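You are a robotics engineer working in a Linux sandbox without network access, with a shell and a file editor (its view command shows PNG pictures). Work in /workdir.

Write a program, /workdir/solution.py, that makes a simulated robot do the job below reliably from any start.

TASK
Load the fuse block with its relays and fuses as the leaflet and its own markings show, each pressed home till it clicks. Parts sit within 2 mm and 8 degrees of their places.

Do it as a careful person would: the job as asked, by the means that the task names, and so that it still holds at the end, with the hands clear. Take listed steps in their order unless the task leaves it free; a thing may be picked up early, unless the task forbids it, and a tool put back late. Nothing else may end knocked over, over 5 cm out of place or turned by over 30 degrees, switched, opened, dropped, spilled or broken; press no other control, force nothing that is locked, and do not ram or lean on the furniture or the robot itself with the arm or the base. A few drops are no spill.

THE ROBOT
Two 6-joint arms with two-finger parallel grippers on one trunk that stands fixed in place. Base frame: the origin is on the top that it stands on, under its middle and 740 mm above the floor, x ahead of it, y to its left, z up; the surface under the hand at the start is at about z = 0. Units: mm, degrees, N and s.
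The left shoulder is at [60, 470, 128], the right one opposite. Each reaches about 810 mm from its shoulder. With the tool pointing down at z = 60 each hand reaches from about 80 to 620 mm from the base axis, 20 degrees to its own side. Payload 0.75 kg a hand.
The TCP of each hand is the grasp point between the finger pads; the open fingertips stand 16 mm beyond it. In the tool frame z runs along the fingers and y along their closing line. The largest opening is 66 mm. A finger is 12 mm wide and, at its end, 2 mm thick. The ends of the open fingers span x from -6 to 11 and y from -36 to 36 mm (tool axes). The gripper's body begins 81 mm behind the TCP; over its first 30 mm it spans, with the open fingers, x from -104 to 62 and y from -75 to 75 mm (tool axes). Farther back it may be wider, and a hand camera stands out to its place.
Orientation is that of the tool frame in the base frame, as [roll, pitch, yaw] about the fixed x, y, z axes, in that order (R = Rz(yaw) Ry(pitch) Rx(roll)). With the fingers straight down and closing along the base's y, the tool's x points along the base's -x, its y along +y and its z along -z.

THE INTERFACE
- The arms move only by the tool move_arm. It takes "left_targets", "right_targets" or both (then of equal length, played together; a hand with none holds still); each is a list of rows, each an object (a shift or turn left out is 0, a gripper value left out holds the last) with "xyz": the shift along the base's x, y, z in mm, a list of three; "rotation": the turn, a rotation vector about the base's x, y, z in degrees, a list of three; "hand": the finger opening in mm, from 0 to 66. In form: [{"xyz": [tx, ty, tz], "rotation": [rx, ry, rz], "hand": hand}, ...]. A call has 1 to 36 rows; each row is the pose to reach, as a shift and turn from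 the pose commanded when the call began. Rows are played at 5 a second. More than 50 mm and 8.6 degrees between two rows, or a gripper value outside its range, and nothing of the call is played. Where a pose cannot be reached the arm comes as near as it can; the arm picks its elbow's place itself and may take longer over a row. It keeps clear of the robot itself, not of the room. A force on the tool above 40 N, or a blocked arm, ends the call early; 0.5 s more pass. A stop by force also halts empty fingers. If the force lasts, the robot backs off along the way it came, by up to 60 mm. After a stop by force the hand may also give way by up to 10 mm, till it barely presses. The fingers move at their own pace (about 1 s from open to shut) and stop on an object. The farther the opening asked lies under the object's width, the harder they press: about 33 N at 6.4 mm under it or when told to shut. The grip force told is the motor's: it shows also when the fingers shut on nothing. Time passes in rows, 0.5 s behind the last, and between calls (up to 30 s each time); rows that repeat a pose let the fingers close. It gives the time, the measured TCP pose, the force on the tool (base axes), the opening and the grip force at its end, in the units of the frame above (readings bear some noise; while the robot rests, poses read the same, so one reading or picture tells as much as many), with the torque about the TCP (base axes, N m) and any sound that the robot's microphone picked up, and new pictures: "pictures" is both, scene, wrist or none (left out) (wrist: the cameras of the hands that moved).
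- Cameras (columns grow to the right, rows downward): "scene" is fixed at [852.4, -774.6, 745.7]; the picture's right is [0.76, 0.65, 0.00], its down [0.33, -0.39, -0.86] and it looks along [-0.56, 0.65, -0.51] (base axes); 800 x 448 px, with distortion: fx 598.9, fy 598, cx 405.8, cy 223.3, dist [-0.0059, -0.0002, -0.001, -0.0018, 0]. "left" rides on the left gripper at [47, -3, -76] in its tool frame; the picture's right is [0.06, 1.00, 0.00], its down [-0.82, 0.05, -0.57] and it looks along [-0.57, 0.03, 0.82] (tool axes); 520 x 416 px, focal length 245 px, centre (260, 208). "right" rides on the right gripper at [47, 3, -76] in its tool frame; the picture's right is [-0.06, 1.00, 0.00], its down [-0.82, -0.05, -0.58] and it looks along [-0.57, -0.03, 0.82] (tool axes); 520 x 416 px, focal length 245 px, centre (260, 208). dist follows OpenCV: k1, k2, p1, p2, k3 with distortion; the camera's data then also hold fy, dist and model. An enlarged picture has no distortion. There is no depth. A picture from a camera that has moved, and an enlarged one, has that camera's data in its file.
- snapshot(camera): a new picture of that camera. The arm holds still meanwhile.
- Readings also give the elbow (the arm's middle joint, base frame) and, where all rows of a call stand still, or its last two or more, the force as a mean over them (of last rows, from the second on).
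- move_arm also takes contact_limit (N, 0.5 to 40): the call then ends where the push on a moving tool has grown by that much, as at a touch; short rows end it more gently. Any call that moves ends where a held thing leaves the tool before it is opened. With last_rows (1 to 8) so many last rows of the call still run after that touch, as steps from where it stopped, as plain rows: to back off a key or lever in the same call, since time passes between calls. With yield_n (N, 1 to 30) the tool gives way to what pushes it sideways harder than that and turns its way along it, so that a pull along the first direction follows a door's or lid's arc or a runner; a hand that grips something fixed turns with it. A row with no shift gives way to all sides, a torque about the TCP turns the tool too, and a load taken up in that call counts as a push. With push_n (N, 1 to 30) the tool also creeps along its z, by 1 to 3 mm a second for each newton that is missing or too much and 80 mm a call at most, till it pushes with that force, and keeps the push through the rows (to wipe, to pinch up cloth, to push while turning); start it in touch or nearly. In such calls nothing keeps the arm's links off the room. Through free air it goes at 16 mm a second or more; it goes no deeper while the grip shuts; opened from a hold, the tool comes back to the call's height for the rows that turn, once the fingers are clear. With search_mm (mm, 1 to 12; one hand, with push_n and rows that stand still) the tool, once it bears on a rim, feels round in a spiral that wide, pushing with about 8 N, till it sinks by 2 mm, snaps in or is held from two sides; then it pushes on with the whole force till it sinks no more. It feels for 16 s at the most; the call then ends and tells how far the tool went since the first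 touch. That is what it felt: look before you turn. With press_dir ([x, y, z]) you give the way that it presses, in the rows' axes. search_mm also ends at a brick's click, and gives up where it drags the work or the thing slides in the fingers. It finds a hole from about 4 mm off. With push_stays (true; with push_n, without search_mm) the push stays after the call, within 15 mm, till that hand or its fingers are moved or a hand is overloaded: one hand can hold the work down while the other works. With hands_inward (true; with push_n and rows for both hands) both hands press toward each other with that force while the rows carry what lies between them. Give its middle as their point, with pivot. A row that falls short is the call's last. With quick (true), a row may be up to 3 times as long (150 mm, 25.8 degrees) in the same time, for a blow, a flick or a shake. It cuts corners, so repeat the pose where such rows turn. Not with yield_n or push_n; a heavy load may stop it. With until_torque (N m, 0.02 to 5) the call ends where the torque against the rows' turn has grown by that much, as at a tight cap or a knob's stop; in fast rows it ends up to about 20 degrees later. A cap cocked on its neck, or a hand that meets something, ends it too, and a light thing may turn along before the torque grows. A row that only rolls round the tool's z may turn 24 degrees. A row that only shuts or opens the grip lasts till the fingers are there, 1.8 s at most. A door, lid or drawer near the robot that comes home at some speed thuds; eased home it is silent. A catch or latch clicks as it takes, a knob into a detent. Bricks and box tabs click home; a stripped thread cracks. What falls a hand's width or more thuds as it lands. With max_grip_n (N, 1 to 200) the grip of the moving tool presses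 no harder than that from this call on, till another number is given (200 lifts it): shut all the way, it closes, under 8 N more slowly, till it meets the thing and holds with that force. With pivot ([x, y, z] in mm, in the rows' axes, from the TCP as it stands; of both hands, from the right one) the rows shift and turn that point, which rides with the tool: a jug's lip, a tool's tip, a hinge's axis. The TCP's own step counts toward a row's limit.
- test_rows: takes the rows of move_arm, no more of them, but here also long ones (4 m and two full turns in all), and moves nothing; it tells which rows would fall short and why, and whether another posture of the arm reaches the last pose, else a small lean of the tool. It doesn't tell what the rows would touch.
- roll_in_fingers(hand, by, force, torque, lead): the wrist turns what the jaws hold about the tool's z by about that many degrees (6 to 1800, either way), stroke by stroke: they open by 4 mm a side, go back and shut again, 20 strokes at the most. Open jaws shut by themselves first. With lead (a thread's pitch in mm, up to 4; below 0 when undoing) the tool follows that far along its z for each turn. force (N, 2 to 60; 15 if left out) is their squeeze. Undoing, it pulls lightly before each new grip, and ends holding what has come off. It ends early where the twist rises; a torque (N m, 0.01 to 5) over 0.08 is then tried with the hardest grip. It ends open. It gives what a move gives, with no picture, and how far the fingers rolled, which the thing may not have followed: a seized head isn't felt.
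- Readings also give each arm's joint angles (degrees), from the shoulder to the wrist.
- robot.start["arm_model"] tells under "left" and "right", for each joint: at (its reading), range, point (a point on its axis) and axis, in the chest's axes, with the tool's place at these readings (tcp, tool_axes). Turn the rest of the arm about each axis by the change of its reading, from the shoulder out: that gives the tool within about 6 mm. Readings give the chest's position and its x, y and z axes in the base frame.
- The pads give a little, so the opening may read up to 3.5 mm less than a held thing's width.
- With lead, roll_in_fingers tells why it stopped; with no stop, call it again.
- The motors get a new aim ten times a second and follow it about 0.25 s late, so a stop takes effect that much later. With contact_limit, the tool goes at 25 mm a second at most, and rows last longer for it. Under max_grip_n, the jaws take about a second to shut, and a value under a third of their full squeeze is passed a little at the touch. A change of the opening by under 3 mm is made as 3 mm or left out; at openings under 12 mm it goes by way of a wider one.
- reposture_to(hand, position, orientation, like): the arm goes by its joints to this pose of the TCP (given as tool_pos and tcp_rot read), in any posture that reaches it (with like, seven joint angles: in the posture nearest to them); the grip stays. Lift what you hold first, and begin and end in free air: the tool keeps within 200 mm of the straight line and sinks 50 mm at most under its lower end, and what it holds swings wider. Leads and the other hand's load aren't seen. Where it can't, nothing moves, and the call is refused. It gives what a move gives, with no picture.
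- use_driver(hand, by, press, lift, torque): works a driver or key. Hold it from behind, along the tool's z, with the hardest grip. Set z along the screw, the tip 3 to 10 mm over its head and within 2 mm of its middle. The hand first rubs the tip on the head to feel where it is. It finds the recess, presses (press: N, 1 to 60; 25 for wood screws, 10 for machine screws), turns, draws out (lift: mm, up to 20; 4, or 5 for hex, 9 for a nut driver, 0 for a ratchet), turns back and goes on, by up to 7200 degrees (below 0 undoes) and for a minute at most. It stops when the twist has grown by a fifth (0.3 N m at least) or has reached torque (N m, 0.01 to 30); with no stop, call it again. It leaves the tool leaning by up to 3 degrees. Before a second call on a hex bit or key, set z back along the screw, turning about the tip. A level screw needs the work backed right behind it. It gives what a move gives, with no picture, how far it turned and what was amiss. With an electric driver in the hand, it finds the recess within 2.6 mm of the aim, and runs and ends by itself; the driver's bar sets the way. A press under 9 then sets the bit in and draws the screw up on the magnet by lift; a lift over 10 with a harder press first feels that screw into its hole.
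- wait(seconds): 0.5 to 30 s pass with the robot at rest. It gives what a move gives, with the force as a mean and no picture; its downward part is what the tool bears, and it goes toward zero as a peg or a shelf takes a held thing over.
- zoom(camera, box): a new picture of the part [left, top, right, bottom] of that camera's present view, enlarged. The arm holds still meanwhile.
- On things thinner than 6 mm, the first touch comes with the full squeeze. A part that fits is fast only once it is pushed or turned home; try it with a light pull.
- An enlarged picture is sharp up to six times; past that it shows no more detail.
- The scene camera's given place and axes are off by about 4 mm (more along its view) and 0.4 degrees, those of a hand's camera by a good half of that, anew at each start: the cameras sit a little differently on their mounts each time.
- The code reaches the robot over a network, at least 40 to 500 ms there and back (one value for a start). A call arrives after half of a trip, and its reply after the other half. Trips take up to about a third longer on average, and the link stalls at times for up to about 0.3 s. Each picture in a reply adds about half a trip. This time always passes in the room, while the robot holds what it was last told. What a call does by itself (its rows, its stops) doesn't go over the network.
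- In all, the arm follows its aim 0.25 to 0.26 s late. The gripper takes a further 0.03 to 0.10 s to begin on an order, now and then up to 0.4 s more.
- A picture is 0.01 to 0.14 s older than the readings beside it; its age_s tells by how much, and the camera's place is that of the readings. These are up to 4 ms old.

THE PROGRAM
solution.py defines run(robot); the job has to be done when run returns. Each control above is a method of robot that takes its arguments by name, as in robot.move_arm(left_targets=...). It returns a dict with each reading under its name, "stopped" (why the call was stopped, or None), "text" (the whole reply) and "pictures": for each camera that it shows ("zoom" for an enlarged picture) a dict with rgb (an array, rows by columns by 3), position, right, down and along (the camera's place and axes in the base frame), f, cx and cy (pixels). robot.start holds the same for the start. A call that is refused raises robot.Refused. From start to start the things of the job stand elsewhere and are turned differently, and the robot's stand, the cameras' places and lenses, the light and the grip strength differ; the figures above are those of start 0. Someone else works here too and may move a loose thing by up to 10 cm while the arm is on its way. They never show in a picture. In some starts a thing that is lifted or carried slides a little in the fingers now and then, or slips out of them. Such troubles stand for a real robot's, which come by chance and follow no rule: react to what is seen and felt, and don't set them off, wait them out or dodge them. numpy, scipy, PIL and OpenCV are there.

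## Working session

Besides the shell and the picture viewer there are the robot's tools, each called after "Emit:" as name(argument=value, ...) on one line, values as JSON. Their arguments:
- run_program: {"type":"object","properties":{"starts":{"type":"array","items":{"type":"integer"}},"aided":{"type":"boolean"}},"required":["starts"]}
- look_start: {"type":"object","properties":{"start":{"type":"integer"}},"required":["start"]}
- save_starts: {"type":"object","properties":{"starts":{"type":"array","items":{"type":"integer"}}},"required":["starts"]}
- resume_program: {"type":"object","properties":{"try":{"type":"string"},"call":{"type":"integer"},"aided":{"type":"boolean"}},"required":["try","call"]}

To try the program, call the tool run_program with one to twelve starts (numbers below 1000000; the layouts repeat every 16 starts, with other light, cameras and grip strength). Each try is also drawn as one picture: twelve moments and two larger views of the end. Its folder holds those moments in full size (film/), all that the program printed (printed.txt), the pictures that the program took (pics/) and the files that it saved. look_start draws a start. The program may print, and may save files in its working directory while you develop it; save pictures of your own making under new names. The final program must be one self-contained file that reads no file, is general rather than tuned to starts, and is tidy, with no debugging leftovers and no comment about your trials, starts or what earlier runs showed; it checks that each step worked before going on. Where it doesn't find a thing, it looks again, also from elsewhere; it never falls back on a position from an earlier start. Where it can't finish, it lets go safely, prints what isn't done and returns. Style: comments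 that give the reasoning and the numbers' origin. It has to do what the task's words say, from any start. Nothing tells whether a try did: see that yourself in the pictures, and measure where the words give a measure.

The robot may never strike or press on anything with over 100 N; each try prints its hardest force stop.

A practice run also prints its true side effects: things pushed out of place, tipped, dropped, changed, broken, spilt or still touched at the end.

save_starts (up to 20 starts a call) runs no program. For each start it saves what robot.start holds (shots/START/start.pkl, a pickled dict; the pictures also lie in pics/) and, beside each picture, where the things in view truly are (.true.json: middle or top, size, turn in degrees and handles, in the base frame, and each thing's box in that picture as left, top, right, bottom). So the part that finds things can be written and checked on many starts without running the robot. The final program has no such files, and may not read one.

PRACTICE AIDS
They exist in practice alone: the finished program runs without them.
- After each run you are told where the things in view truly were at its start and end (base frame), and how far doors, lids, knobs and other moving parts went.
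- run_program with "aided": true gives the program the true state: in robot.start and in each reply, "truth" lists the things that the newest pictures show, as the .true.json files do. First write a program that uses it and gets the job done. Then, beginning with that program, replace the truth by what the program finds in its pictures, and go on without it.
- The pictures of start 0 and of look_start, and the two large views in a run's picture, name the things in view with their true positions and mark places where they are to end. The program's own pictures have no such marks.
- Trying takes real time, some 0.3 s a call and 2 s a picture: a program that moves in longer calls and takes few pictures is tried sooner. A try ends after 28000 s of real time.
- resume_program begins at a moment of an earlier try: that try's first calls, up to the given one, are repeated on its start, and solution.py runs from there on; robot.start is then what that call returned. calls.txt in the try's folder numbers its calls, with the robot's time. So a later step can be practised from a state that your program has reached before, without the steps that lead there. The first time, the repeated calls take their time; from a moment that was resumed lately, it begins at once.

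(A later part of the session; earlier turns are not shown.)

```bash
cd /workdir && ls && wc -l src/*.py src_v2/*.py && cat src/a_model.py
```

```text
build.py
dev
pics
runs
shots
solution.py
src
src_v1
src_v2
start0
tmp
   202 src/a_model.py
   281 src/b_vision.py
   254 src/c_arm.py
   120 src/d_plan.py
   340 src/e_job.py
    29 src/z_debug.py
   156 src_v2/a_model.py
   239 src_v2/b_vision.py
   230 src_v2/c_arm.py
   340 src_v2/d_job.py
    29 src_v2/z_debug.py
  2220 total
"""Load the fuse block: cube relays, micro relays, maxi fuses, cartridge fuses.

The arms read their pose several millimetres and degrees wrong, so all that
matters is measured in the hand's own camera: the block by the lettering on its
deck, a part by the lettering on its top.

Lengths are in mm.  Poses are 4x4 matrices in the block's frame: the origin is
on the bench under the block's middle, u runs along the lettering, v up the
lettering and z up.  A part's frame lies in the middle of its top face.
"""
from collections import namedtuple
from functools import lru_cache

import cv2
import numpy as np
from scipy.spatial.transform import Rotation as Rot

# ------------------------------------------------------------------ the product
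# The sizes in this section were measured on the block and its parts.

# size: along u, v and z, blades included.  body: its height without them.  stored, seated:
# the height of the top in a tray and when home.  mouth: the height of the socket's opening.
Kind = namedtuple('Kind', 'name size body stored seated mouth')
CUBE = Kind('cube relay', (28, 28, 37), 26, 40.2, 73.3, 46)
MICRO = Kind('micro relay', (23, 15.5, 37), 26, 40.2, 73.3, 46)
MAXI = Kind('maxi fuse', (29, 9, 33), 21, 36.1, 69.3, 46)
CARTRIDGE = Kind('cartridge fuse', (14, 12, 27), 27, 37.1, 61.3, 42)
STEPS = (CUBE, MICRO, MAXI, CARTRIDGE)  # the leaflet's steps 2 to 5

# ink: 1 for light lettering, -1 for dark.  scale: the lettering's size along u
# and v against the same word on the deck.  lift: how far up v it is centred.
Part = namedtuple('Part', 'kind text colour ink scale lift')
PARTS = (
    Part(CUBE, 'FAN', 'black', 1, (1.061, 1.070), 3.5),
    Part(CUBE, 'PUMP', 'grey', -1, (.829, .815), 3.5),
    Part(CUBE, 'MAIN', 'blue', 1, (.831, .837), 3.5),
    Part(CUBE, 'START', 'brown', 1, (.825, .835), 3.5),
    Part(MICRO, 'HORN', 'white', -1, (.666, .649), .3),
    Part(MICRO, 'FOG', 'green', 1, (.792, .786), .3),
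    Part(MICRO, 'WIPE', 'black', 1, (.665, .667), .3),
    Part(MAXI, '20', 'yellow', -1, (.826, .825), 0),
    Part(MAXI, '40', 'orange', -1, (.827, .821), 0),
    Part(MAXI, '50', 'red', 1, (.838, .831), 0),
    Part(MAXI, '60', 'blue', 1, (.840, .819), 0),
    Part(CARTRIDGE, '20', 'blue', 1, (.972, .967), 0),
    Part(CARTRIDGE, '30', 'pink', -1, (.961, .960), 0),
    Part(CARTRIDGE, '40', 'green', 1, (.973, .967), 0),
    Part(CARTRIDGE, '50', 'red', 1, (.973, .964), 0),
    Part(CARTRIDGE, '60', 'yellow', -1, (.978, .955), 0),
)
COLOURS = {  # as the hands' cameras see them
    'black': (37, 35, 32), 'grey': (88, 82, 78), 'white': (144, 128, 112), 'brown': (72, 47, 33),
    'red': (129, 34, 27), 'orange': (159, 72, 23), 'yellow': (150, 113, 17), 'green': (44, 89, 45),
    'blue': (41, 65, 115), 'pink': (156, 80, 95),
}

# Each socket takes the part that bears the word printed beside it on the deck.
Socket = namedtuple('Socket', 'part u v label_v')
DECK = 34.0
SOCKETS = tuple(
    Socket(next(p for p in PARTS if (p.kind, p.text) == (kind, text)), first + pitch * i, v, label_v)
    for kind, words, first, pitch, v, label_v in (
        (CUBE, 'FAN PUMP MAIN START', -93, 62, 50, 27.1),
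        (MICRO, 'HORN FOG WIPE', -96, 48, -1, -17.65),
        (MAXI, '50 40', 50, 48, -1, -14.4),
        (MAXI, '60 20', 50, 48, -49, -62.4),
        (CARTRIDGE, '30 40 20 50 60 30', -104, 24, -49, -63.87))
    for i, text in enumerate(words.split()))
LABELS = tuple((s.part.text, s.u, s.label_v) for s in SOCKETS)

TRAYS, TRAY_TOP = ((-250, -5), (250, -5)), 18.5  # bolted down off the block's two ends
FIXTURES = (  # boxes that the hands keep out of: u, v, half length, half width, top
    (0, 0, 157, 88, 7), (0, 0, 128, 78, DECK), (105, 95, 55, 20, 26),  # the block's plate, body and cable
    *((s.u, s.v, s.part.kind.size[0] / 2 + 3, s.part.kind.size[1] / 2 + 3, s.part.kind.mouth) for s in SOCKETS),
    *((u, v, 52, 100, TRAY_TOP) for u, v in TRAYS),
    (0, 322, 260, 200, 90), (0, 347, 260, 200, 180), (0, 372, 260, 200, 320),  # the leaflet leans back behind
)

# The typeface as strokes (points x,y; capitals are 20 high, strokes 4 wide).
GLYPHS = {
    'A': '1.5,1.5 9,19 16.5,1.5; 5,6.5 13,6.5',
    'E': '14,18 2.5,18 2,2 15,2; 2,10 13.5,10',
    'F': '2,1.5 2,18 12.5,18; 2,9 12.5,9',
    'G': '16.5,15.5 13,18 8,18 3.5,16 2,10.5 3.5,4 7.5,1.5 13,2 17.5,3.5 17.5,9 12,9',
    'H': '2.5,1.5 2.5,18; 14.5,1.5 14.5,18; 1.5,10 15.5,10',
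    'I': '2,1.5 2,18',
    'M': '1.5,1.5 3,18.5 10,2 17,18.5 18.5,1.5',
    'N': '2,1.5 2.5,18.5 15,1 15,18',
    'O': '8.5,18 4,16 2,10 4,3.5 9.5,1.5 16,3.5 18,10 16,16 11,18 8.5,18',
    'P': '2,1.5 2,18 10.5,18 14,16 14,11.5 11,9 1.5,8.5',
    'R': '2,1.5 2,18 11,18 14.5,16 15,12 11.5,9 2,9; 10,9 15,1.5',
    'S': '14.5,16 11,18 6,18 3,16 3.5,11.5 15,8 15.5,4 13,1.5 6,0.5 2,3.5',
    'T': '2,18 15,18; 8.5,18 8.5,1.5',
    'U': '2,18 2,5 4.5,2.5 9,1.5 13,2.5 15,5.5 15,18',
    'W': '2.5,18 7.5,1 13.5,18.5 19.5,1 24.5,18',
    '0': '5,18 3,16 2,8.5 3.5,3 7,1.5 10.5,3 12,9 11,16 9,18 5,18',
    '2': '2.5,16 5.5,18 9.5,18 11.5,15.5 11,12 3,4.5 1.5,2 12.5,2',
    '3': '2,16 6,18.5 11,17 11.5,13 6.5,10 12,7.5 11.5,2.5 5,1.5 1.5,4.5',
    '4': '11.5,1.5 11,18.5 1.5,6 14.5,5.5',
    '5': '11,18 3,18 2.5,10 8.5,11.5 12.5,9 11.5,3 6,1.5 2,4',
    '6': '11,17 6.5,18.5 3.5,16.5 2,10 3.5,3 8,1.5 12,3.5 12,9.5 8.5,11.5 2.5,10',
}
# A word on the deck: its height, and where each letter begins, from its middle.
WORDS = {
    'FAN': (7.40, (-9.99, -4.27, 3.62)),
    'PUMP': (6.58, (-12.92, -6.77, .01, 7.79)),
    'MAIN': (7.43, (-12.94, -4.35, 3.51, 6.33)),
    'START': (5.70, (-13.34, -7.97, -3.20, 2.91, 8.42)),
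    'HORN': (6.72, (-13.15, -6.77, .75, 7.26)),
    'FOG': (7.50, (-10.67, -4.70, 3.45)),
    'WIPE': (7.54, (-13.71, -2.89, -.06, 6.87)),
    '40': (7.48, (-6.02, .15)),
    **{text: (7.48, (-5.62, .15)) for text in ('20', '30', '50', '60')},
}


class Trouble(Exception):
    """A step did not work out; the text says which."""


def name(part):
    return f'{part.colour} {part.kind.name} {part.text}'


# ------------------------------------------------------------------------ poses

def pose(rotation=np.eye(3), position=(0, 0, 0)):
    T = np.eye(4)
    T[:3, :3], T[:3, 3] = rotation, position
    return T


def shift(*position):
    return pose(position=position)


def turn(axis, degrees):
    return pose(Rot.from_euler(axis, degrees, degrees=True).as_matrix())


def inv(T):
    return pose(T[:3, :3].T, -T[:3, :3].T @ T[:3, 3])


def apply(T, points):
    return np.asarray(points, float) @ T[:3, :3].T + T[:3, 3]


def from_twist(x):
    """The pose for a shift x[:3] and a rotation vector x[3:] (radians)."""
    return pose(cv2.Rodrigues(np.array(x[3:], float))[0], x[:3])


def to_twist(T):
    return np.r_[T[:3, 3], Rot.from_matrix(T[:3, :3]).as_rotvec()]


def between(A, B, mm, degrees):
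    """Poses on the straight way from A to B, at most so far apart; B is the last."""
    way, spin = B[:3, 3] - A[:3, 3], to_twist(B @ inv(A))[3:]
    n = int(max(np.linalg.norm(way) / mm, np.degrees(np.linalg.norm(spin)) / degrees)) + 1
    return [pose(cv2.Rodrigues(spin * i / n)[0] @ A[:3, :3], A[:3, 3] + way * i / n) for i in range(1, n + 1)]


def angle(A, B):
    """The turn from one pose to the other, in degrees."""
    return np.degrees(np.arccos(np.clip((np.trace(A[:3, :3].T @ B[:3, :3]) - 1) / 2, -1, 1)))


def at_height(T, z):
    return shift(0, 0, z - T[2, 3]) @ T


def aligned(T, row):
    """T, turned the least so that one of its axes lies along the frame's axis of that number."""
    nearest = np.argmax(abs(T[row, :3]))
    spin = Rot.align_vectors([np.eye(3)[row] * np.sign(T[row, nearest])], [T[:3, nearest]])[0]
    return pose(spin.as_matrix() @ T[:3, :3], T[:3, 3])


def settled(T):
    """A part's measured pose, made level unless it clearly leans."""
    level = aligned(T, 2)
    return level if angle(T, level) < 7 else T


def standing(T):
    return T[2, 2] > .9


def seat(socket):
    return shift(socket.u, socket.v, socket.part.kind.seated)


def corners(kind, T):
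    u, v = np.array(kind.size[:2]) / 2
    return apply(T, [(a, b, c) for a in (-u, u) for b in (-v, v) for c in (0, -kind.body)])


ON_ITS_SIDES = (turn('x', 90), turn('x', -90), turn('y', 90), turn('y', -90))
```

```bash
cd /workdir && cat src/b_vision.py
```

```text
# ----------------------------------------------------------------------- seeing

class View:
    """A picture.  T, where methods take it, leads from a thing's frame to the camera's."""

    def __init__(self, picture):
        self.rgb = picture['rgb']
        self.grey = cv2.cvtColor(self.rgb, cv2.COLOR_RGB2GRAY).astype('f4')
        self.f, self.centre = picture['f'], np.array([picture['cx'], picture['cy']])
        axes = np.array([picture['right'], picture['down'], picture['along']]).T
        self.given = pose(Rot.from_matrix(axes).as_matrix(), picture['position'])

    def project(self, T, points):
        X = apply(T, points)
        return X[..., :2] / np.maximum(X[..., 2:], 1) * self.f + self.centre

    def shows(self, T, points):
        q = self.project(T, points)
        return ((q > 1) & (q < np.array(self.grey.shape[::-1]) - 2)).all(-1) & (apply(T, points)[..., 2] > 10)

    def plan(self, T, centre, half, k, image=None):
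        """The level plane round centre as seen from straight above, k pixels to the mm."""
        q = self.project(T, plane(centre, half, k)).astype('f4')
        return cv2.remap(self.grey if image is None else image, q[..., 0], q[..., 1], cv2.INTER_LINEAR)

    def box(self, T, point, radius):
        """The zoom box that holds a ball round the point, enlarged six times at most."""
        size = np.array(self.grey.shape[::-1], float)
        half = size * np.clip(radius * self.f / max(apply(T, point)[2], 1) / size[1], 1 / 12, .5)
        middle = np.clip(self.project(T, point), half, size - half)
        return [int(round(x)) for x in (*(middle - half), *(middle + half))]


def plane(centre, half, k):
    u, v = np.meshgrid(*[np.arange(-round(h * k), round(h * k) + 1) / k for h in half])
    return np.dstack([u, v, 0 * u]) + centre


def blur(image, pixels):
    return cv2.GaussianBlur(image, (0, 0), pixels)


def lettering(labels, centre, half, k, scale=(1, 1)):
    """Draws words (text, u, v) on the grid of plane(): 1 on the ink, 0 beside it."""
    size, fine = [2 * round(h * k) + 1 for h in half], 5
    image = np.zeros((size[1] * fine, size[0] * fine), 'u1')
    for text, u, v in labels:
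        height, starts = WORDS[text]
        width = max(1, round(height / 5 * scale[1] * k * fine) - 1)
        for letter, start in zip(text, starts):
            for stroke in GLYPHS[letter].split(';'):
                P = np.array([p.split(',') for p in stroke.split()], float) * height / 20
                P = (P + [start, -height / 2]) * scale + [u - centre[0], v - centre[1]]
                P = (P * k + np.array(size) / 2) * fine - .5
                cv2.polylines(image, [np.round(P * 16).astype('i4')], False, 255, width, cv2.LINE_AA, 4)
    return cv2.resize(image.astype('f4') / 255, size, interpolation=cv2.INTER_AREA)


def best_match(image, pattern):
    """The highest correlation, and its place in pixels from the image's middle."""
    R = cv2.matchTemplate(image, pattern, cv2.TM_CCOEFF_NORMED)
    _, score, _, (x, y) = cv2.minMaxLoc(R)
    if x in (0, R.shape[1] - 1) or y in (0, R.shape[0] - 1):
        return 0., np.zeros(2)
    sides = np.array([[R[y, x - 1], R[y - 1, x]], [R[y, x + 1], R[y + 1, x]]])
    between = .5 * (sides[0] - sides[1]) / np.minimum(sides.sum(0) - 2 * score, -1e-9)
    return score, np.array([x, y]) + between - (np.array(R.shape[::-1]) - 1) / 2


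def light_strokes(view, T, centre, half, k):
    """A plan of what is white and narrower than 6 mm, as the deck's lettering is."""
    plan = view.plan(T, centre, half, 2 * k, view.rgb.min(2).astype('f4'))
    plan = cv2.morphologyEx(plan, cv2.MORPH_TOPHAT, np.ones((round(6 * k) * 2 + 1,) * 2))
    plan = np.minimum(plan, np.percentile(plan, 99.5))
    return blur(plan, 2.)[::2, ::2] + np.random.default_rng(0).normal(0, .5, plane(centre, half, k).shape[:2]).astype('f4')


DECK_MIDDLE, DECK_HALF = np.array([0, -18, DECK]), np.array([116, 52])  # the span of its lettering


def search_block(view, middle, reach):
    """Poses in the base frame at which the deck's lettering may lie, the likeliest first."""
    k = .5
    plan = light_strokes(view, inv(view.given), (*middle, DECK), (reach + 130,) * 2, k)
    pattern = blur(lettering(LABELS, DECK_MIDDLE, DECK_HALF, k), 1.)
    found = []
    for yaw in range(0, 360, 2):
        warp = cv2.getRotationMatrix2D(((plan.shape[0] - 1) / 2,) * 2, yaw, 1)
        score, at = best_match(cv2.warpAffine(plan, warp, plan.shape), pattern)
        found.append((score, yaw, shift(*middle, 0) @ turn('z', yaw) @ shift(*(at / k - DECK_MIDDLE[:2]), 0)))
    tops = [f for i, f in enumerate(found) if f[0] >= max(found[(i + j) % len(found)][0] for j in range(-5, 6))]
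    return [f[2] for f in sorted(tops, key=lambda f: -f[0])[:3]]


def rough_deck(view, T):
    """Slides all the lettering at once into place: an uncalibrated arm is up to 25 mm and 6 degrees off."""
    k, best = 1., (0, T)
    pattern = blur(lettering(LABELS, DECK_MIDDLE, DECK_HALF, k), 1.)
    eye = inv(T)[:3, 3]
    for rise in range(-16, 17, 8):
        for yaw in range(-6, 7, 2):
            trial = T @ shift(*eye) @ turn('z', yaw) @ shift(*(-eye + [0, 0, rise]))
            score, at = best_match(light_strokes(view, trial, DECK_MIDDLE, DECK_HALF + 36, k), pattern)
            if score > best[0]:
                best = (score, trial @ shift(*at / k, 0))
    return best[1]


@lru_cache(None)
def deck_marks(letters, k):
    """Every run of so many letters on the deck: its middle, half size and pattern."""
    marks = []
    for label in LABELS:
        text, u, v = label
        height, starts = WORDS[text]
        edges = (*starts, -starts[0])
        for a, b in zip(edges, edges[letters:]):
            if b - a > 4:  # a lone I could slide along itself
                centre = np.array([u + (a + b) / 2, v, DECK])
                half = np.round(np.array([(b - a) / 2 + .5, height / 2 + 1]) * k) / k
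                marks.append((centre, half, blur(lettering([label], centre, half, k), .3 * k)))
    return marks


def fit_points(view, T, points, pixels, noise, prior, spread):
    """Least squares for T.  What the points leave open stays as the prior has it,
    whose spread is that of the camera's own shift and turn."""
    for _ in range(6):
        X = apply(T, points)
        z = X[:, 2:]
        miss = (pixels - view.project(T, points)) * z / view.f
        D = np.stack([np.c_[z / z, 0 * z, -X[:, :1] / z], np.c_[0 * z, z / z, -X[:, 1:2] / z]], 1) @ T[:3, :3]
        J = np.concatenate([D, np.cross(points[:, None], D)], 2)
        weight = 1 / np.hypot(noise, np.linalg.norm(miss, axis=1) / 2)  # stray matches count less
        R = T[:3, :3]
        to_camera = np.block([[R, np.cross(np.eye(3), T[:3, 3]) @ R], [0 * R, R]])
        A = np.vstack([(J * weight[:, None, None]).reshape(-1, 6), to_camera / spread[:, None]])
        b = np.r_[(miss * weight[:, None]).ravel(), -to_twist(T @ inv(prior)) / spread]
        T = T @ from_twist(np.linalg.lstsq(A, b, rcond=None)[0])
    return T, np.linalg.norm(miss, axis=1)


def fit_deck(view, T, off_mm, off_degrees):
    """Refines T on the deck's letters.  Gives T and how many letters agree with it."""
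    prior, spread, k = T, np.array([off_mm] * 3 + [np.radians(off_degrees)] * 3), 4
    # Pairs of letters are told apart from 7 mm off; single ones still show when fingers hide the rest.
    for letters, reach, least in ((2, 7, .72), (2, 3, .72), (1, 1.5, .85), (1, 1, .85)):
        points, pixels = [], []
        for centre, half, pattern in deck_marks(letters, k):
            if view.shows(T, centre + [[-half[0], -half[1], 0], [half[0], half[1], 0]]).all():
                score, at = best_match(view.plan(T, centre, half + reach, k), pattern)
                if score > least:
                    points.append(centre)
                    pixels.append(view.project(T, centre + [*at / k, 0]))
        if not points:
            return prior, 0
        T, miss = fit_points(view, T, np.array(points), np.array(pixels), reach / 10, prior, spread)
    return T, int((miss < .25).sum())


@lru_cache(None)
def face(part, k):
    """The lettering on a part's top: its middle, half size and pattern."""
    height, starts = WORDS[part.text]
    centre = np.array([0, part.lift, 0])
    half = np.round((np.array([-starts[0], height / 2]) * part.scale + .8) * k) / k
    return centre, half, lettering([(part.text, 0, part.lift)], centre, half, k, part.scale)


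def inked(view, T, part, centre, half, k):
    """A plan of a part's top that keeps only strokes.  The fingers' shadows cross the lettering,
    and taken for ink they would put the blades 4 mm off."""
    plan = blur(view.plan(T, centre, np.add(half, 2), k), .1 * k)
    two_strokes = WORDS[part.text][0] * part.scale[1] * .4
    disc = cv2.getStructuringElement(cv2.MORPH_ELLIPSE, (round(two_strokes * k) | 1,) * 2)
    if part.ink > 0:
        ink = (plan - cv2.morphologyEx(plan, cv2.MORPH_OPEN, disc)) / 100
    else:
        ink = 1 - plan / (cv2.morphologyEx(plan, cv2.MORPH_CLOSE, disc) + 2)
    return ink[2 * k:-2 * k, 2 * k:-2 * k]


def spot_parts(view, T, middle, half):
    """The parts that stand in a tray round middle, as (score, part, pose)."""
    k, found = 3, []
    for part in PARTS:
        centre, size, pattern = face(part, k)
        level = np.array([*middle, part.kind.stored])
        R = cv2.matchTemplate(view.plan(T, level, half, k), part.ink * blur(pattern, .3 * k), cv2.TM_CCOEFF_NORMED)
        places = plane(level - centre, half - size, k)
        for y, x in np.argwhere((R > .7) & (R == cv2.dilate(R, np.ones((8 * k, 8 * k))))):
            found.append((float(R[y, x]), part, shift(*places[y, x])))
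    return found


def facing(T):
    """The cosine of the angle under which the camera sees a part's top."""
    return inv(T)[2, 3] / np.linalg.norm(T[:3, 3])


def match_face(view, guesses, part, reach, depth):
    """Slides the part's lettering round each guess at its T, by reach along the top and by depth
    across it.  Gives (score, T), the best first."""
    k, found = 3, []
    centre, half, ink = face(part, k)
    for T in guesses:
        # The lettering matches while its size is right within 2 percent.
        steps = int(depth / max(.04 * np.linalg.norm(T[:3, 3]) * facing(T), .7)) + 1
        for across in np.linspace(-depth, depth, 2 * steps + 1):
            trial = T @ shift(0, 0, across)
            score, at = best_match(inked(view, trial, part, centre, half + reach, k), blur(ink, .4 * k))
            found.append((score, trial @ shift(*at / k, 0)))
    return sorted(found, key=lambda f: -f[0])


def fit_face(view, T, part, spread):
    """Refines a part's T on the lettering of its top.  spread is how far T may be off, in the
    part's axes.  Gives T and the share of the picture's contrast that the lettering explains."""
    k, prior, spread = 6, T, np.r_[spread[:3], np.radians(spread[3:])]
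    centre, half, ink = face(part, k)
    X = plane(centre, half, k).reshape(-1, 3)
    for soft in (.7, .7, .5, .5, .4, .4) + (.25,) * 8:
        pattern = blur(ink, soft * k)
        image = blur(inked(view, T, part, centre, half, k), (soft - .08) * k)
        # Brightness and contrast are fitted 2.5 mm at a time.
        mean, level = blur(pattern, 2.5 * k), blur(image, 2.5 * k)
        gain = (blur(pattern * image, 2.5 * k) - mean * level) / (blur(pattern ** 2, 2.5 * k) - mean ** 2 + 1e-4)
        gain = np.maximum(gain, .02)
        miss = (level + gain * (pattern - mean) - image).ravel()
        slope = np.stack([(g * gain).ravel() for g in np.gradient(pattern, 1 / k)[::-1]], 1)
        ray = X - inv(T)[:3, 3]
        slope = np.c_[slope, -(slope * ray[:, :2]).sum(1) / ray[:, 2]]
        J = np.c_[slope, np.cross(X, slope)]
        noise = 25 * miss.var() + 1e-7  # about 25 neighbouring samples err alike
        T = T @ from_twist(np.linalg.solve(J.T @ J / noise + np.diag(spread ** -2.),
                                           J.T @ miss / noise - to_twist(inv(prior) @ T) / spread ** 2))
    return T, 1 - miss.var() / ((image - level).var() + 1e-7)


def read_face(view, matches, part, spread):
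    """The part's T and share, from the best of the matches."""
    best = (np.eye(4), 0)
    for score, T in matches[:4]:
        if score > .4 and best[1] < .85:
            best = max(best, fit_face(view, T, part, spread), key=lambda fit: fit[1])
    return best


def likeness(rgb, part):
    """How well each pixel has the part's colour, from 0 to 1.  Light and cameras shift a colour
    by 0.05 between red and blue, but by only 0.015 in green; shade halves its brightness."""
    r, g, b = np.moveaxis(np.log(rgb + 15.) - np.log(np.add(COLOURS[part.colour], 15.)), -1, 0)
    vivid = np.ptp(np.log(np.add(COLOURS[part.colour], 15.)))  # gloss and shade dull the vivid ones
    d = ((r - b) / (.2 + .2 * vivid)) ** 2 + ((g - (r + b) / 2) / (.05 + .1 * vivid)) ** 2 + ((r + g + b) / 1.4) ** 2
    return np.exp(-d / 2).astype('f4')


def spot_colour(view, T, part, middle):
    """Patches of the part's colour and size in an unenlarged picture, as (score, point)."""
    k, half, size = .7, (260, 320), min(part.kind.size[:2]) / 2 + 3
    points = plane(middle, half, k)
    x, y = np.moveaxis((view.project(T, points) - view.centre) / view.f, -1, 0)
    beside_fingers = (y < -.24) | (abs(x) < .33 + .33 * y)
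    clear = cv2.erode((view.shows(T, points) & beside_fingers).astype('u1'), np.ones((9, 9)))
    like = likeness(blur(view.plan(T, middle, half, k, view.rgb), 1), part)
    ring = np.max([np.roll(blur(like, .4 * size * k), (round(a * k), round(b * k)), (0, 1))
                   for a, b in 28 * np.array([(1, 0), (-1, 0), (0, 1), (0, -1), (.7, .7), (.7, -.7), (-.7, .7), (-.7, -.7)])], 0)
    R = (blur(like, .6 * size * k) - .5 * ring - .5 * blur(like, 25 * k)) * clear
    return [(float(R[i, j]), points[i, j]) for i, j in np.argwhere((R > .1) & (R == cv2.dilate(R, np.ones((25, 25)))))]


def find_pocket(view, T, kind, pocket):
    """Where an empty pocket lies that is expected at that pose: a dark hole in the light tray."""
    k, half = 3, np.array(kind.size[:2]) / 2 + 1
    pattern = (abs(plane((0, 0, 0), half + 4, k)[..., :2]) > half).any(2).astype('f4')
    plan = view.plan(T @ at_height(pocket, TRAY_TOP), (0, 0, 0), half + 16, k)
    score, at = best_match(np.maximum(plan, .75 * np.percentile(plan, 70)), blur(pattern, .5 * k))
    log('  pocket', score, at / k)  #D
    return pocket @ shift(*at / k, 0) if score > .5 else None
```

```bash
cd /workdir && cat src/c_arm.py src/d_plan.py
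```

```text
# ---------------------------------------------------------------------- the arms

JOINTS = [0, 1, 3, 4, 5, 6]  # the third of the seven readings is no joint
TIP = 16  # the fingertips stand so far beyond the TCP
STRETCH = 598  # wrist to shoulder: 606 is a straight elbow, where nothing can be steered
# Friction and weight stop each joint short of its aim: by about the first row when it has been
# turning back, by the second when forward.  Each move improves these figures.
LAGS = np.radians([[-.2, -2.4, -.85, -.2, -.2, -.15], [.2, 0, 0, .2, .2, .15]])


class Arm:
    """One arm, steered by its true pose, which it learns from its pictures of the block."""

    def __init__(self, robot, side):
        self.robot, self.side = robot, side
        start = robot.start
        model = start['arm_model'][side]
        chest = pose(Rot.from_matrix(np.array(start['chest axes']).T).as_matrix(), start['chest position'])
        self.zero = np.radians(model['at'])[JOINTS]
        self.limits = np.radians(model['range'])[JOINTS]
        self.points = apply(chest, np.array(model['point'])[JOINTS])
        self.axes = np.array(model['axis'])[JOINTS] @ chest[:3, :3].T
        self.axes /= np.linalg.norm(self.axes, axis=1)[:, None]
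        self.home = chest @ pose(Rot.from_matrix(np.array(model['tool_axes']).T).as_matrix(), model['tcp'])
        self.wrist = apply(inv(self.home), self.points[4])
        self.block = np.eye(4)  # the block's pose in the base frame, once it is found
        self.sightings, self.weights = [], None
        self.clicked = False  # whether a click was heard since this was last cleared
        self.read(start)
        self.aim = None  # the joint angles last commanded
        self.halted = False  # whether the last call was stopped or fell short
        self.shut = False  # whether the fingers were last told to shut
        self.lags, self.sense = LAGS.copy(), np.ones(6, int)
        self.mount = inv(self.forward(self.q)[0]) @ View(start['pictures'][side]).given
        # It rests beside its own shoulder and above all that stands on the bench, 200 mm at the most.
        self.rest = self.inverse(shift(260, 370 * np.sign(self.points[1][1]), 260) @ turn('y', 180), self.q)

    def forward(self, q):
        """The tool's pose at these joint angles, and its Jacobian."""
        T, points, axes = inv(self.block), [], []
        for point, axis, angle in zip(self.points, self.axes, q - self.zero):
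            points.append(apply(T, point))
            axes.append(T[:3, :3] @ axis)
            R = cv2.Rodrigues(axis * angle)[0]
            T = T @ pose(R, point - R @ point)
        T = T @ self.home
        return T, np.vstack([np.cross(axes, T[:3, 3] - np.array(points)).T, np.transpose(axes)])

    def inverse(self, goal, q):
        q, weight = np.array(q, float), np.array([1, 1, 1, 200, 200, 200])  # the hand is 200 long
        for _ in range(60):
            T, J = self.forward(q)
            miss = np.r_[goal[:3, 3] - T[:3, 3], to_twist(goal @ inv(T))[3:]] * weight
            if abs(miss).max() < 1e-3:
                break
            J = J * weight[:, None]
            step = np.linalg.solve(J.T @ J + np.eye(6), J.T @ miss)
            q = np.clip(q + step * min(1, .3 / (abs(step).max() + 1e-12)), *self.limits.T)
        return q

    def read(self, reply):
        key = self.side + '_'
        T = pose(Rot.from_euler('xyz', reply[key + 'tcp_rot'], degrees=True).as_matrix(), reply[key + 'tool_pos'])
        self.q = self.inverse(inv(self.block) @ T, np.radians(reply[key + 'joint angles'])[JOINTS])
        self.gap = reply[key + 'finger_gap']
        self.force = self.block[:3, :3].T @ reply[key + 'ft_force']
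        self.clicked |= any(line.startswith('heard') and ('snap' in line or 'click' in line)
                            for line in reply['text'].split('\n'))

    # The true joint angles differ from those read by fixed offsets (1 degree near the shoulder, up
    # to 5 in the wrist), by a part that changes with the posture, and by the 10 mm or so that the
    # scene camera misplaced the block.  A Gaussian process over the sightings holds all three.

    def shift_effect(self, q):
        return np.linalg.solve(self.forward(q)[1], np.diag([8, 8, 2, 0, 0, 0])[:, :3])

    @staticmethod
    def covariance(qa, effect_a, qb, effect_b):
        near = np.exp(-((qa[:, None] - qb) ** 2).sum(2) / (2 * .45 ** 2))
        fixed = np.diag(np.radians([1, 1, 1.3, 2.5, 2, 3]) ** 2)
        return np.kron(1 + .1 * near, fixed) + effect_a @ effect_b.T

    def learn(self, camera):
        """Takes in where the camera truly is now.  The newest sighting is matched exactly."""
        offset = self.inverse(camera @ inv(self.mount), self.q) - self.q
        self.sightings = self.sightings[-39:] + [(self.q, self.shift_effect(self.q), offset)]
        qs, effects, offsets = map(np.array, zip(*self.sightings))
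        effects = effects.reshape(-1, 3)
        noise = np.full(offsets.size, np.radians(.3) ** 2)
        noise[-6:] = 1e-9
        self.weights = qs, effects, np.linalg.solve(self.covariance(qs, effects, qs, effects) + np.diag(noise), offsets.ravel())

    def offset(self, q):
        if self.weights is None:
            return np.zeros(6)
        qs, effects, weights = self.weights
        return self.covariance(q[None], self.shift_effect(q), qs, effects) @ weights

    def tool(self):
        return self.forward(self.q + self.offset(self.q))[0]

    def camera(self):
        return self.tool() @ self.mount

    def joints(self, T, near):
        """The readings at which the tool truly has the pose T."""
        true = q = self.inverse(T, near)
        for _ in range(3):
            q = true - self.offset(q)
        return q

    def shoulder(self):
        return apply(inv(self.block), self.points[1])

    def stretch(self, T):
        return np.linalg.norm(apply(T, self.wrist) - self.shoulder())

    def within_reach(self, T):
        """T, drawn level toward the shoulder as far as the arm's length asks."""
        way = apply(T, self.wrist) - self.shoulder()
        level = np.hypot(*way[:2])
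        over = max(0, level - np.sqrt(max(STRETCH ** 2 - way[2] ** 2, 0)))
        return shift(*(-way[:2] * over / level), 0) @ T

    def posture(self, T):
        """The joint angles for T with the wrist well bent and no joint near its stop; None if there are none."""
        foot = np.hypot(*(apply(T, (0, 0, -100)) - self.shoulder())[:2])
        if self.stretch(T) > STRETCH - 6 or foot < 135:
            return None
        for roll in (0, -2, 2):
            q = self.inverse(T, np.r_[self.zero[:5], roll])
            if abs(self.forward(q)[0] - T).max() < .01 and (abs(q[:, None] - self.limits) > .1).all():
                return q if q[4] > .3 and abs(q[3]) < 1.6 else None
        return None

    def down(self, tilt):
        """Fingers down and closing along v, the camera on the shoulder's side; the tilt leans
        the hand toward the shoulder, which lengthens the reach."""
        return turn('z', 0 if self.shoulder()[0] > 0 else 180) @ turn('x', 180) @ turn('y', -tilt)

    def anchor(self):
        """Aims where the tool is.  Rows count from the last aim, which a push or a stop, of either arm,
        shifts by up to 35 mm without telling where; only reposture_to takes a pose outright."""
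        T, like = self.block @ self.forward(self.q)[0], np.insert(np.degrees(self.q), 2, 0)
        self.aim = self.q.copy()
        try:
            self.read(self.robot.reposture_to(hand=self.side, position=T[:3, 3].tolist(), like=like.tolist(),
                                              orientation=Rot.from_matrix(T[:3, :3]).as_euler('xyz', degrees=True).tolist()))
        except self.robot.Refused:
            log('  anchor refused', sys.exc_info()[1])  #D
            pass  # at the edge of its reach the robot has put its aim near the tool by itself

    def rows(self, path):
        origin = self.block @ self.forward(self.aim)[0]
        return [{'xyz': (T[:3, 3] - origin[:3, 3]).tolist(),
                 'rotation': np.degrees(to_twist(T @ inv(origin))[3:]).tolist()} for T in path]

    def play(self, aims, hand=None, **options):
        """Sends joint aims as rows, under the limits of 50 mm and 8.6 degrees; 21 rows are less than half a turn."""
        path = [self.block @ self.forward(self.aim)[0]]
        for q in aims:
            path += between(path[-1], self.block @ self.forward(q)[0], 48, 8.4)
        for first in range(1, len(path), 21):
            rows = self.rows(path[first:first + 21])
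            if hand is not None:
                rows[0]['hand'], self.shut = float(hand), hand == 0
            reply = self.robot.move_arm(**{self.side + '_targets': rows}, **options)
            self.read(reply)
            remark(self, reply)  #D
            self.halted = bool(reply['stopped']) or 'out of reach' in reply['text']
            if self.halted:
                self.anchor()
                if 'left the tool' in (reply['stopped'] or ''):
                    raise Trouble('it slipped out of the fingers')
                return
            self.aim = self.inverse(inv(self.block) @ path[first:first + 21][-1], self.q)

    def leverage(self, q):
        """The shoulder's lag grows with the level distance of the wrist, which is 470 mm for LAGS."""
        level = np.hypot(*(apply(self.forward(q)[0], self.wrist) - self.shoulder())[:2])
        return np.array([1, level / 470, 1, 1, 1, 1])

    def lead(self, q):
        return self.lags[self.sense, range(6)] * self.leverage(q)

    def move(self, *poses, step=30, **options):
        """Goes straight through the poses, step mm to a row.  Ends within 1 to 3 mm of the last."""
        aims, q, here = [], self.q, self.tool()
        for T in map(self.within_reach, poses):
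            turned = np.zeros(6)  # how far each joint has gone in its present sense
            for i, on_the_way in enumerate(between(here, T, step, 6)):
                goal = self.joints(on_the_way, q)
                self.sense = np.where(abs(goal - q) > 3e-4, goal > q, self.sense)
                turned = np.where(turned * (goal - q) > 0, turned, 0) + goal - q
                if i == 0:
                    aims.append(q + self.lead(q))  # takes up the lags first, or the path would bend
                aims.append(goal + self.lead(goal))
                q = goal
            here = T
        self.play(aims + aims[-1:], **options)
        miss = (self.tool() - here)[:3, 3]  #D
        keep(kind='move', miss=miss, lags=self.lags.copy(), side=self.side, step=step, halted=self.halted)  #D
        if np.linalg.norm(miss) > 5: log('  move miss', miss, np.degrees(q - self.q), self.sense)  #D
        if not self.halted:
            # More than half a degree at once comes from touching something, not from friction.
            short = np.clip(q - self.q, -.009, .009) * (abs(turned) > .003)
            self.lags[self.sense, range(6)] += .5 * short / self.leverage(q)
            self.lags = np.clip(self.lags, LAGS - .008 - .6 * abs(LAGS), LAGS + .008 + .6 * abs(LAGS))

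    def swing(self, *postures):
        """Goes through these joint angles, each joint evenly, which no straight way round a stop can do."""
        stops = [self.q, *postures]
        self.play([q for a, b in zip(stops, stops[1:]) for q in np.linspace(a, b, int(abs(b - a).max() / .1) + 2)[1:]])

    def meets_robot(self, T):
        """Whether the arm would meet the robot's body on its way down to T, or 6 mm nearer to its foot."""
        inward = (self.shoulder() - T[:3, 3]) * [1, 1, 0]
        poses = at_height(self.tool(), 200), at_height(T, 200), T, shift(*6 * inward / np.linalg.norm(inward)) @ T
        path = [self.block @ self.forward(self.joints(self.within_reach(P), q))[0]
                for P, q in zip(poses, [self.q] + 3 * [self.posture(T)])]
        reply = self.robot.test_rows(**{self.side + '_targets': self.rows(path)})
        if 'short' in reply['text']: log('  test', reply['text'][:300].replace('\n', ' '))  #D
        return "robot's body" in reply['text']

    def fingers(self, opening):
        self.play([self.aim] * 3, hand=opening)

    def holds(self):
        return self.shut and self.gap > 4

    def push_down(self, newtons, rows=1, **options):
        self.play([self.aim] * rows, push_n=newtons, press_dir=[0, 0, -1], **options)
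        if not self.halted:
            self.anchor()

    def press_home(self):
        """Pushes straight down till it clicks; a fit takes up to 25 N.  Without yielding,
        the soft joints would add a third as much sideways, which jams the blades."""
        for newtons in (12, 22, 27, 30, 30):
            self.play([self.aim] * 10, push_n=newtons, yield_n=1, press_dir=[0, 0, -1])
            log('  press', newtons, self.force, self.tool()[:3, 3])  #D
            if self.clicked or self.halted:
                break
        if not self.halted:
            self.anchor()

    def look(self, point=None, radius=None):
        """A picture from the hand's camera; with a point, enlarged round it."""
        if point is None:
            return View(self.robot.snapshot(camera=self.side)['pictures'][self.side])
        box = View(self.robot.start['pictures'][self.side]).box(inv(self.camera()), point, radius)
        return View(self.robot.zoom(camera=self.side, box=box)['pictures']['zoom'])


# ---------------------------------------------------------------------- planning

# The front of the gripper's body in the tool's frame: the camera's arm and the fingers' rail.
BODY = np.array([(x, y, -81) for x in np.linspace(-104, 62, 9) for y in (-35, -12, 12, 35)]
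                + [(x, y, -81) for x in (-35, -12, 12, 35) for y in (-75, -55, 55, 75)])
PAD = np.array([(x, 0, z) for x in np.arange(-5.5, 6) for z in np.arange(-3.5, TIP)])  # a point to each square mm
# The tool's turns in a part's frame, with the fingers on two opposite sides of the part.
GRIPS = [(roll, tilt, turn('z', roll) @ turn('x', 180) @ turn('y', -tilt))
         for roll in (0, 180, 90, 270) for tilt in (*range(-120, 121, 2), 180)]
SPOTS = [(u, v) for v in (-165, -235) for u in range(-360, 361, 60)]  # the bare bench before the block

# grip: the tool's pose in the part's frame.  goal: the part's pose afterwards; None to tumble it.
Transfer = namedtuple('Transfer', 'arm grip opening goal')


def finger_points(*gaps):
    """The fingers' outline in the tool's frame: 12 mm wide, 2 mm thick at the end, then thicker."""
    return np.array([(x, side * (gap / 2 + out), TIP - back) for gap in gaps for x in (-6, 6) for side in (-1, 1)
                     for back in (0, 8, 16, 32) for out in (0, 2 + .3 * back)])


def lean(T):
    """How far the fingers are from pointing straight down, in degrees."""
    return np.degrees(np.arccos(np.clip(-T[2, 2], -1, 1)))


class Bench:
    """What stands where, and which grips that leaves room for."""

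    def __init__(self, arms):
        self.arms = arms
        self.loose = {}  # for each socket, its part's pose, while it is known and in no hand
        self.pockets = []  # (kind, pose) of the pockets in which parts were found
        self.done = set()
        self.failed = []  # (arm, tool pose) of the grips that did not work

    def parts(self):
        return [*((s.part, seat(s)) for s in self.done), *((s.part, T) for s, T in self.loose.items())]

    def tops(self, points, margin=0):
        """The height of what stands under each point."""
        spans = [corners(part.kind, T) for part, T in self.parts()]
        B = np.array([*FIXTURES, *((*P.mean(0)[:2], *np.ptp(P, axis=0)[:2] / 2, P[:, 2].max()) for P in spans)])
        return ((abs(np.array(points)[:, None, :2] - B[:, :2]) < B[:, 2:4] + margin).all(2) * B[:, 4]).max(1)

    def room(self, T, points, margin):
        P = apply(T, points)
        return (P[:, 2] - self.tops(P, margin)).min()

    def allows(self, arm, T):
        return arm.stretch(T) < STRETCH and self.room(T, BODY, 10) > 6 and arm.posture(T) is not None

    def rested(self, kind, T):
        """A lying part's pose, set down on what is under it: seen from afar, its height is 8 mm uncertain."""
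        P = corners(kind, T)
        gap = P[:, 2].min() - self.tops([P.mean(0)])[0]
        return shift(0, 0, -gap) @ T if abs(gap) < 10 and not standing(T) else T

    def fit_grip(self, kind, R, ends):
        """The deepest grip with the turn R that suits the part's poses at both ends, and the fingers' opening."""
        width = abs(R[:2, 1]) @ kind.size[:2]
        # The fingers cross the part's axis half way down the grip, so that a push does not turn it.
        depths = [kind.body / 2]
        if any(map(standing, ends)):
            depth = (kind.stored - TRAY_TOP - 4.5 - 6 * np.sin(np.radians(lean(R)))) / 2
            depths = [depth] if all(map(standing, ends)) else [depth, depth + 3, depth + 6]
        for opening in (width + 20, width + 12, width + 7):
            found = []
            for depth in depths:
                grip = shift(0, 0, -depth) @ R @ shift(0, 0, 10 - TIP)
                # A standing part leaves the fingertips 4.5 mm to spare; beside a lying one they all but touch.
                lack = max(((4.5 if standing(T) else 1) - self.room(T @ grip, finger_points(width, opening), 1))
                           / -(T @ grip)[2, 2] for T in ends)
                grip = grip @ shift(0, 0, -max(lack, 0))
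                inside = abs(apply(grip, PAD) + [0, 0, kind.body / 2]) < np.array([*kind.size[:2], kind.body]) / 2
                found.append((inside.all(1).sum(), grip))
            area, grip = max(found, key=lambda f: f[0])
            if area > 45:  # a third of the usual grip still holds a few grams
                return grip, opening
        return None

    def transfers(self, kind, source, goal, inserting=False):
        """The ways to bring a part from source to goal with one grip, the most upright first."""
        ends, ranked = [T for T in (source, goal) if T is not None], []
        for roll, tilt, R in GRIPS:
            steepest = max(lean(T @ R) for T in ends)
            for arm in self.arms if steepest < 56 else ():
                # At a socket the camera is on the shoulder's side, whence it sees the deck and the part's top.
                if inserting and not (-22 < tilt and angle(R, arm.down(tilt)) < 1):
                    continue
                cost = steepest + 8 * (arm.shoulder()[0] * source[0, 3] < 0) + 30 * (tilt > 56)
                cost += 30 * sum(other is arm and angle(T, source @ R) < 7 and np.linalg.norm((T - source)[:3, 3]) < 40
                                 for other, T in self.failed)
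                ranked.append((cost, arm, R))
        for _, arm, R in sorted(ranked, key=lambda r: r[0]):
            fitted = all(arm.stretch(T @ R) < STRETCH + 30 for T in ends) and self.fit_grip(kind, R, ends)
            if fitted and all(self.allows(arm, shift(0, 0, z) @ T @ fitted[0]) for T in ends for z in (25, 0)):
                yield Transfer(arm, *fitted, goal)

    def empty_pockets(self, kind):
        """The poses in which a part of this kind could be stood in a pocket, the right way round first."""
        empty = [P for k, P in self.pockets
                 if k == kind and all(np.hypot(*(P - T)[:2, 3]) > 30 for T in self.loose.values())]
        turns = (0, 90, 270, 180) if kind.size[0] == kind.size[1] else (0, 180)
        return [P @ turn('z', yaw) for yaw in turns for P in empty]

    def bare_spots(self, near):
        """Places on the bench, clear of the robot's feet and trunk, the nearest first."""
        trunk = inv(self.arms[0].block)[:3, 3]
        spots = [np.array([u, v, 0.]) for u, v in SPOTS]
        spots = [p for p in spots if np.hypot(*(p - trunk)[:2]) > 130 and self.tops([p], 40)[0] == 0
                 and all(np.hypot(*(p - arm.shoulder())[:2]) > 190 for arm in self.arms)]
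        return sorted(spots, key=lambda p: np.hypot(*(p - near)[:2]))

    def lying_poses(self, kind, source):
        """Poses on the bare bench to which a part can be carried, on the side on which it lies now."""
        sides = sorted(ON_ITS_SIDES, key=lambda R: -R[2, :3] @ source[2, :3])[:1 if abs(source[2, 2]) < .7 else 4]
        return [self.rested(kind, at_height(shift(*p) @ turn('z', yaw) @ R @ shift(0, 0, kind.body / 2), 8))
                for p in self.bare_spots(source[:3, 3]) for R in sides for yaw in range(0, 360, 45)]
```

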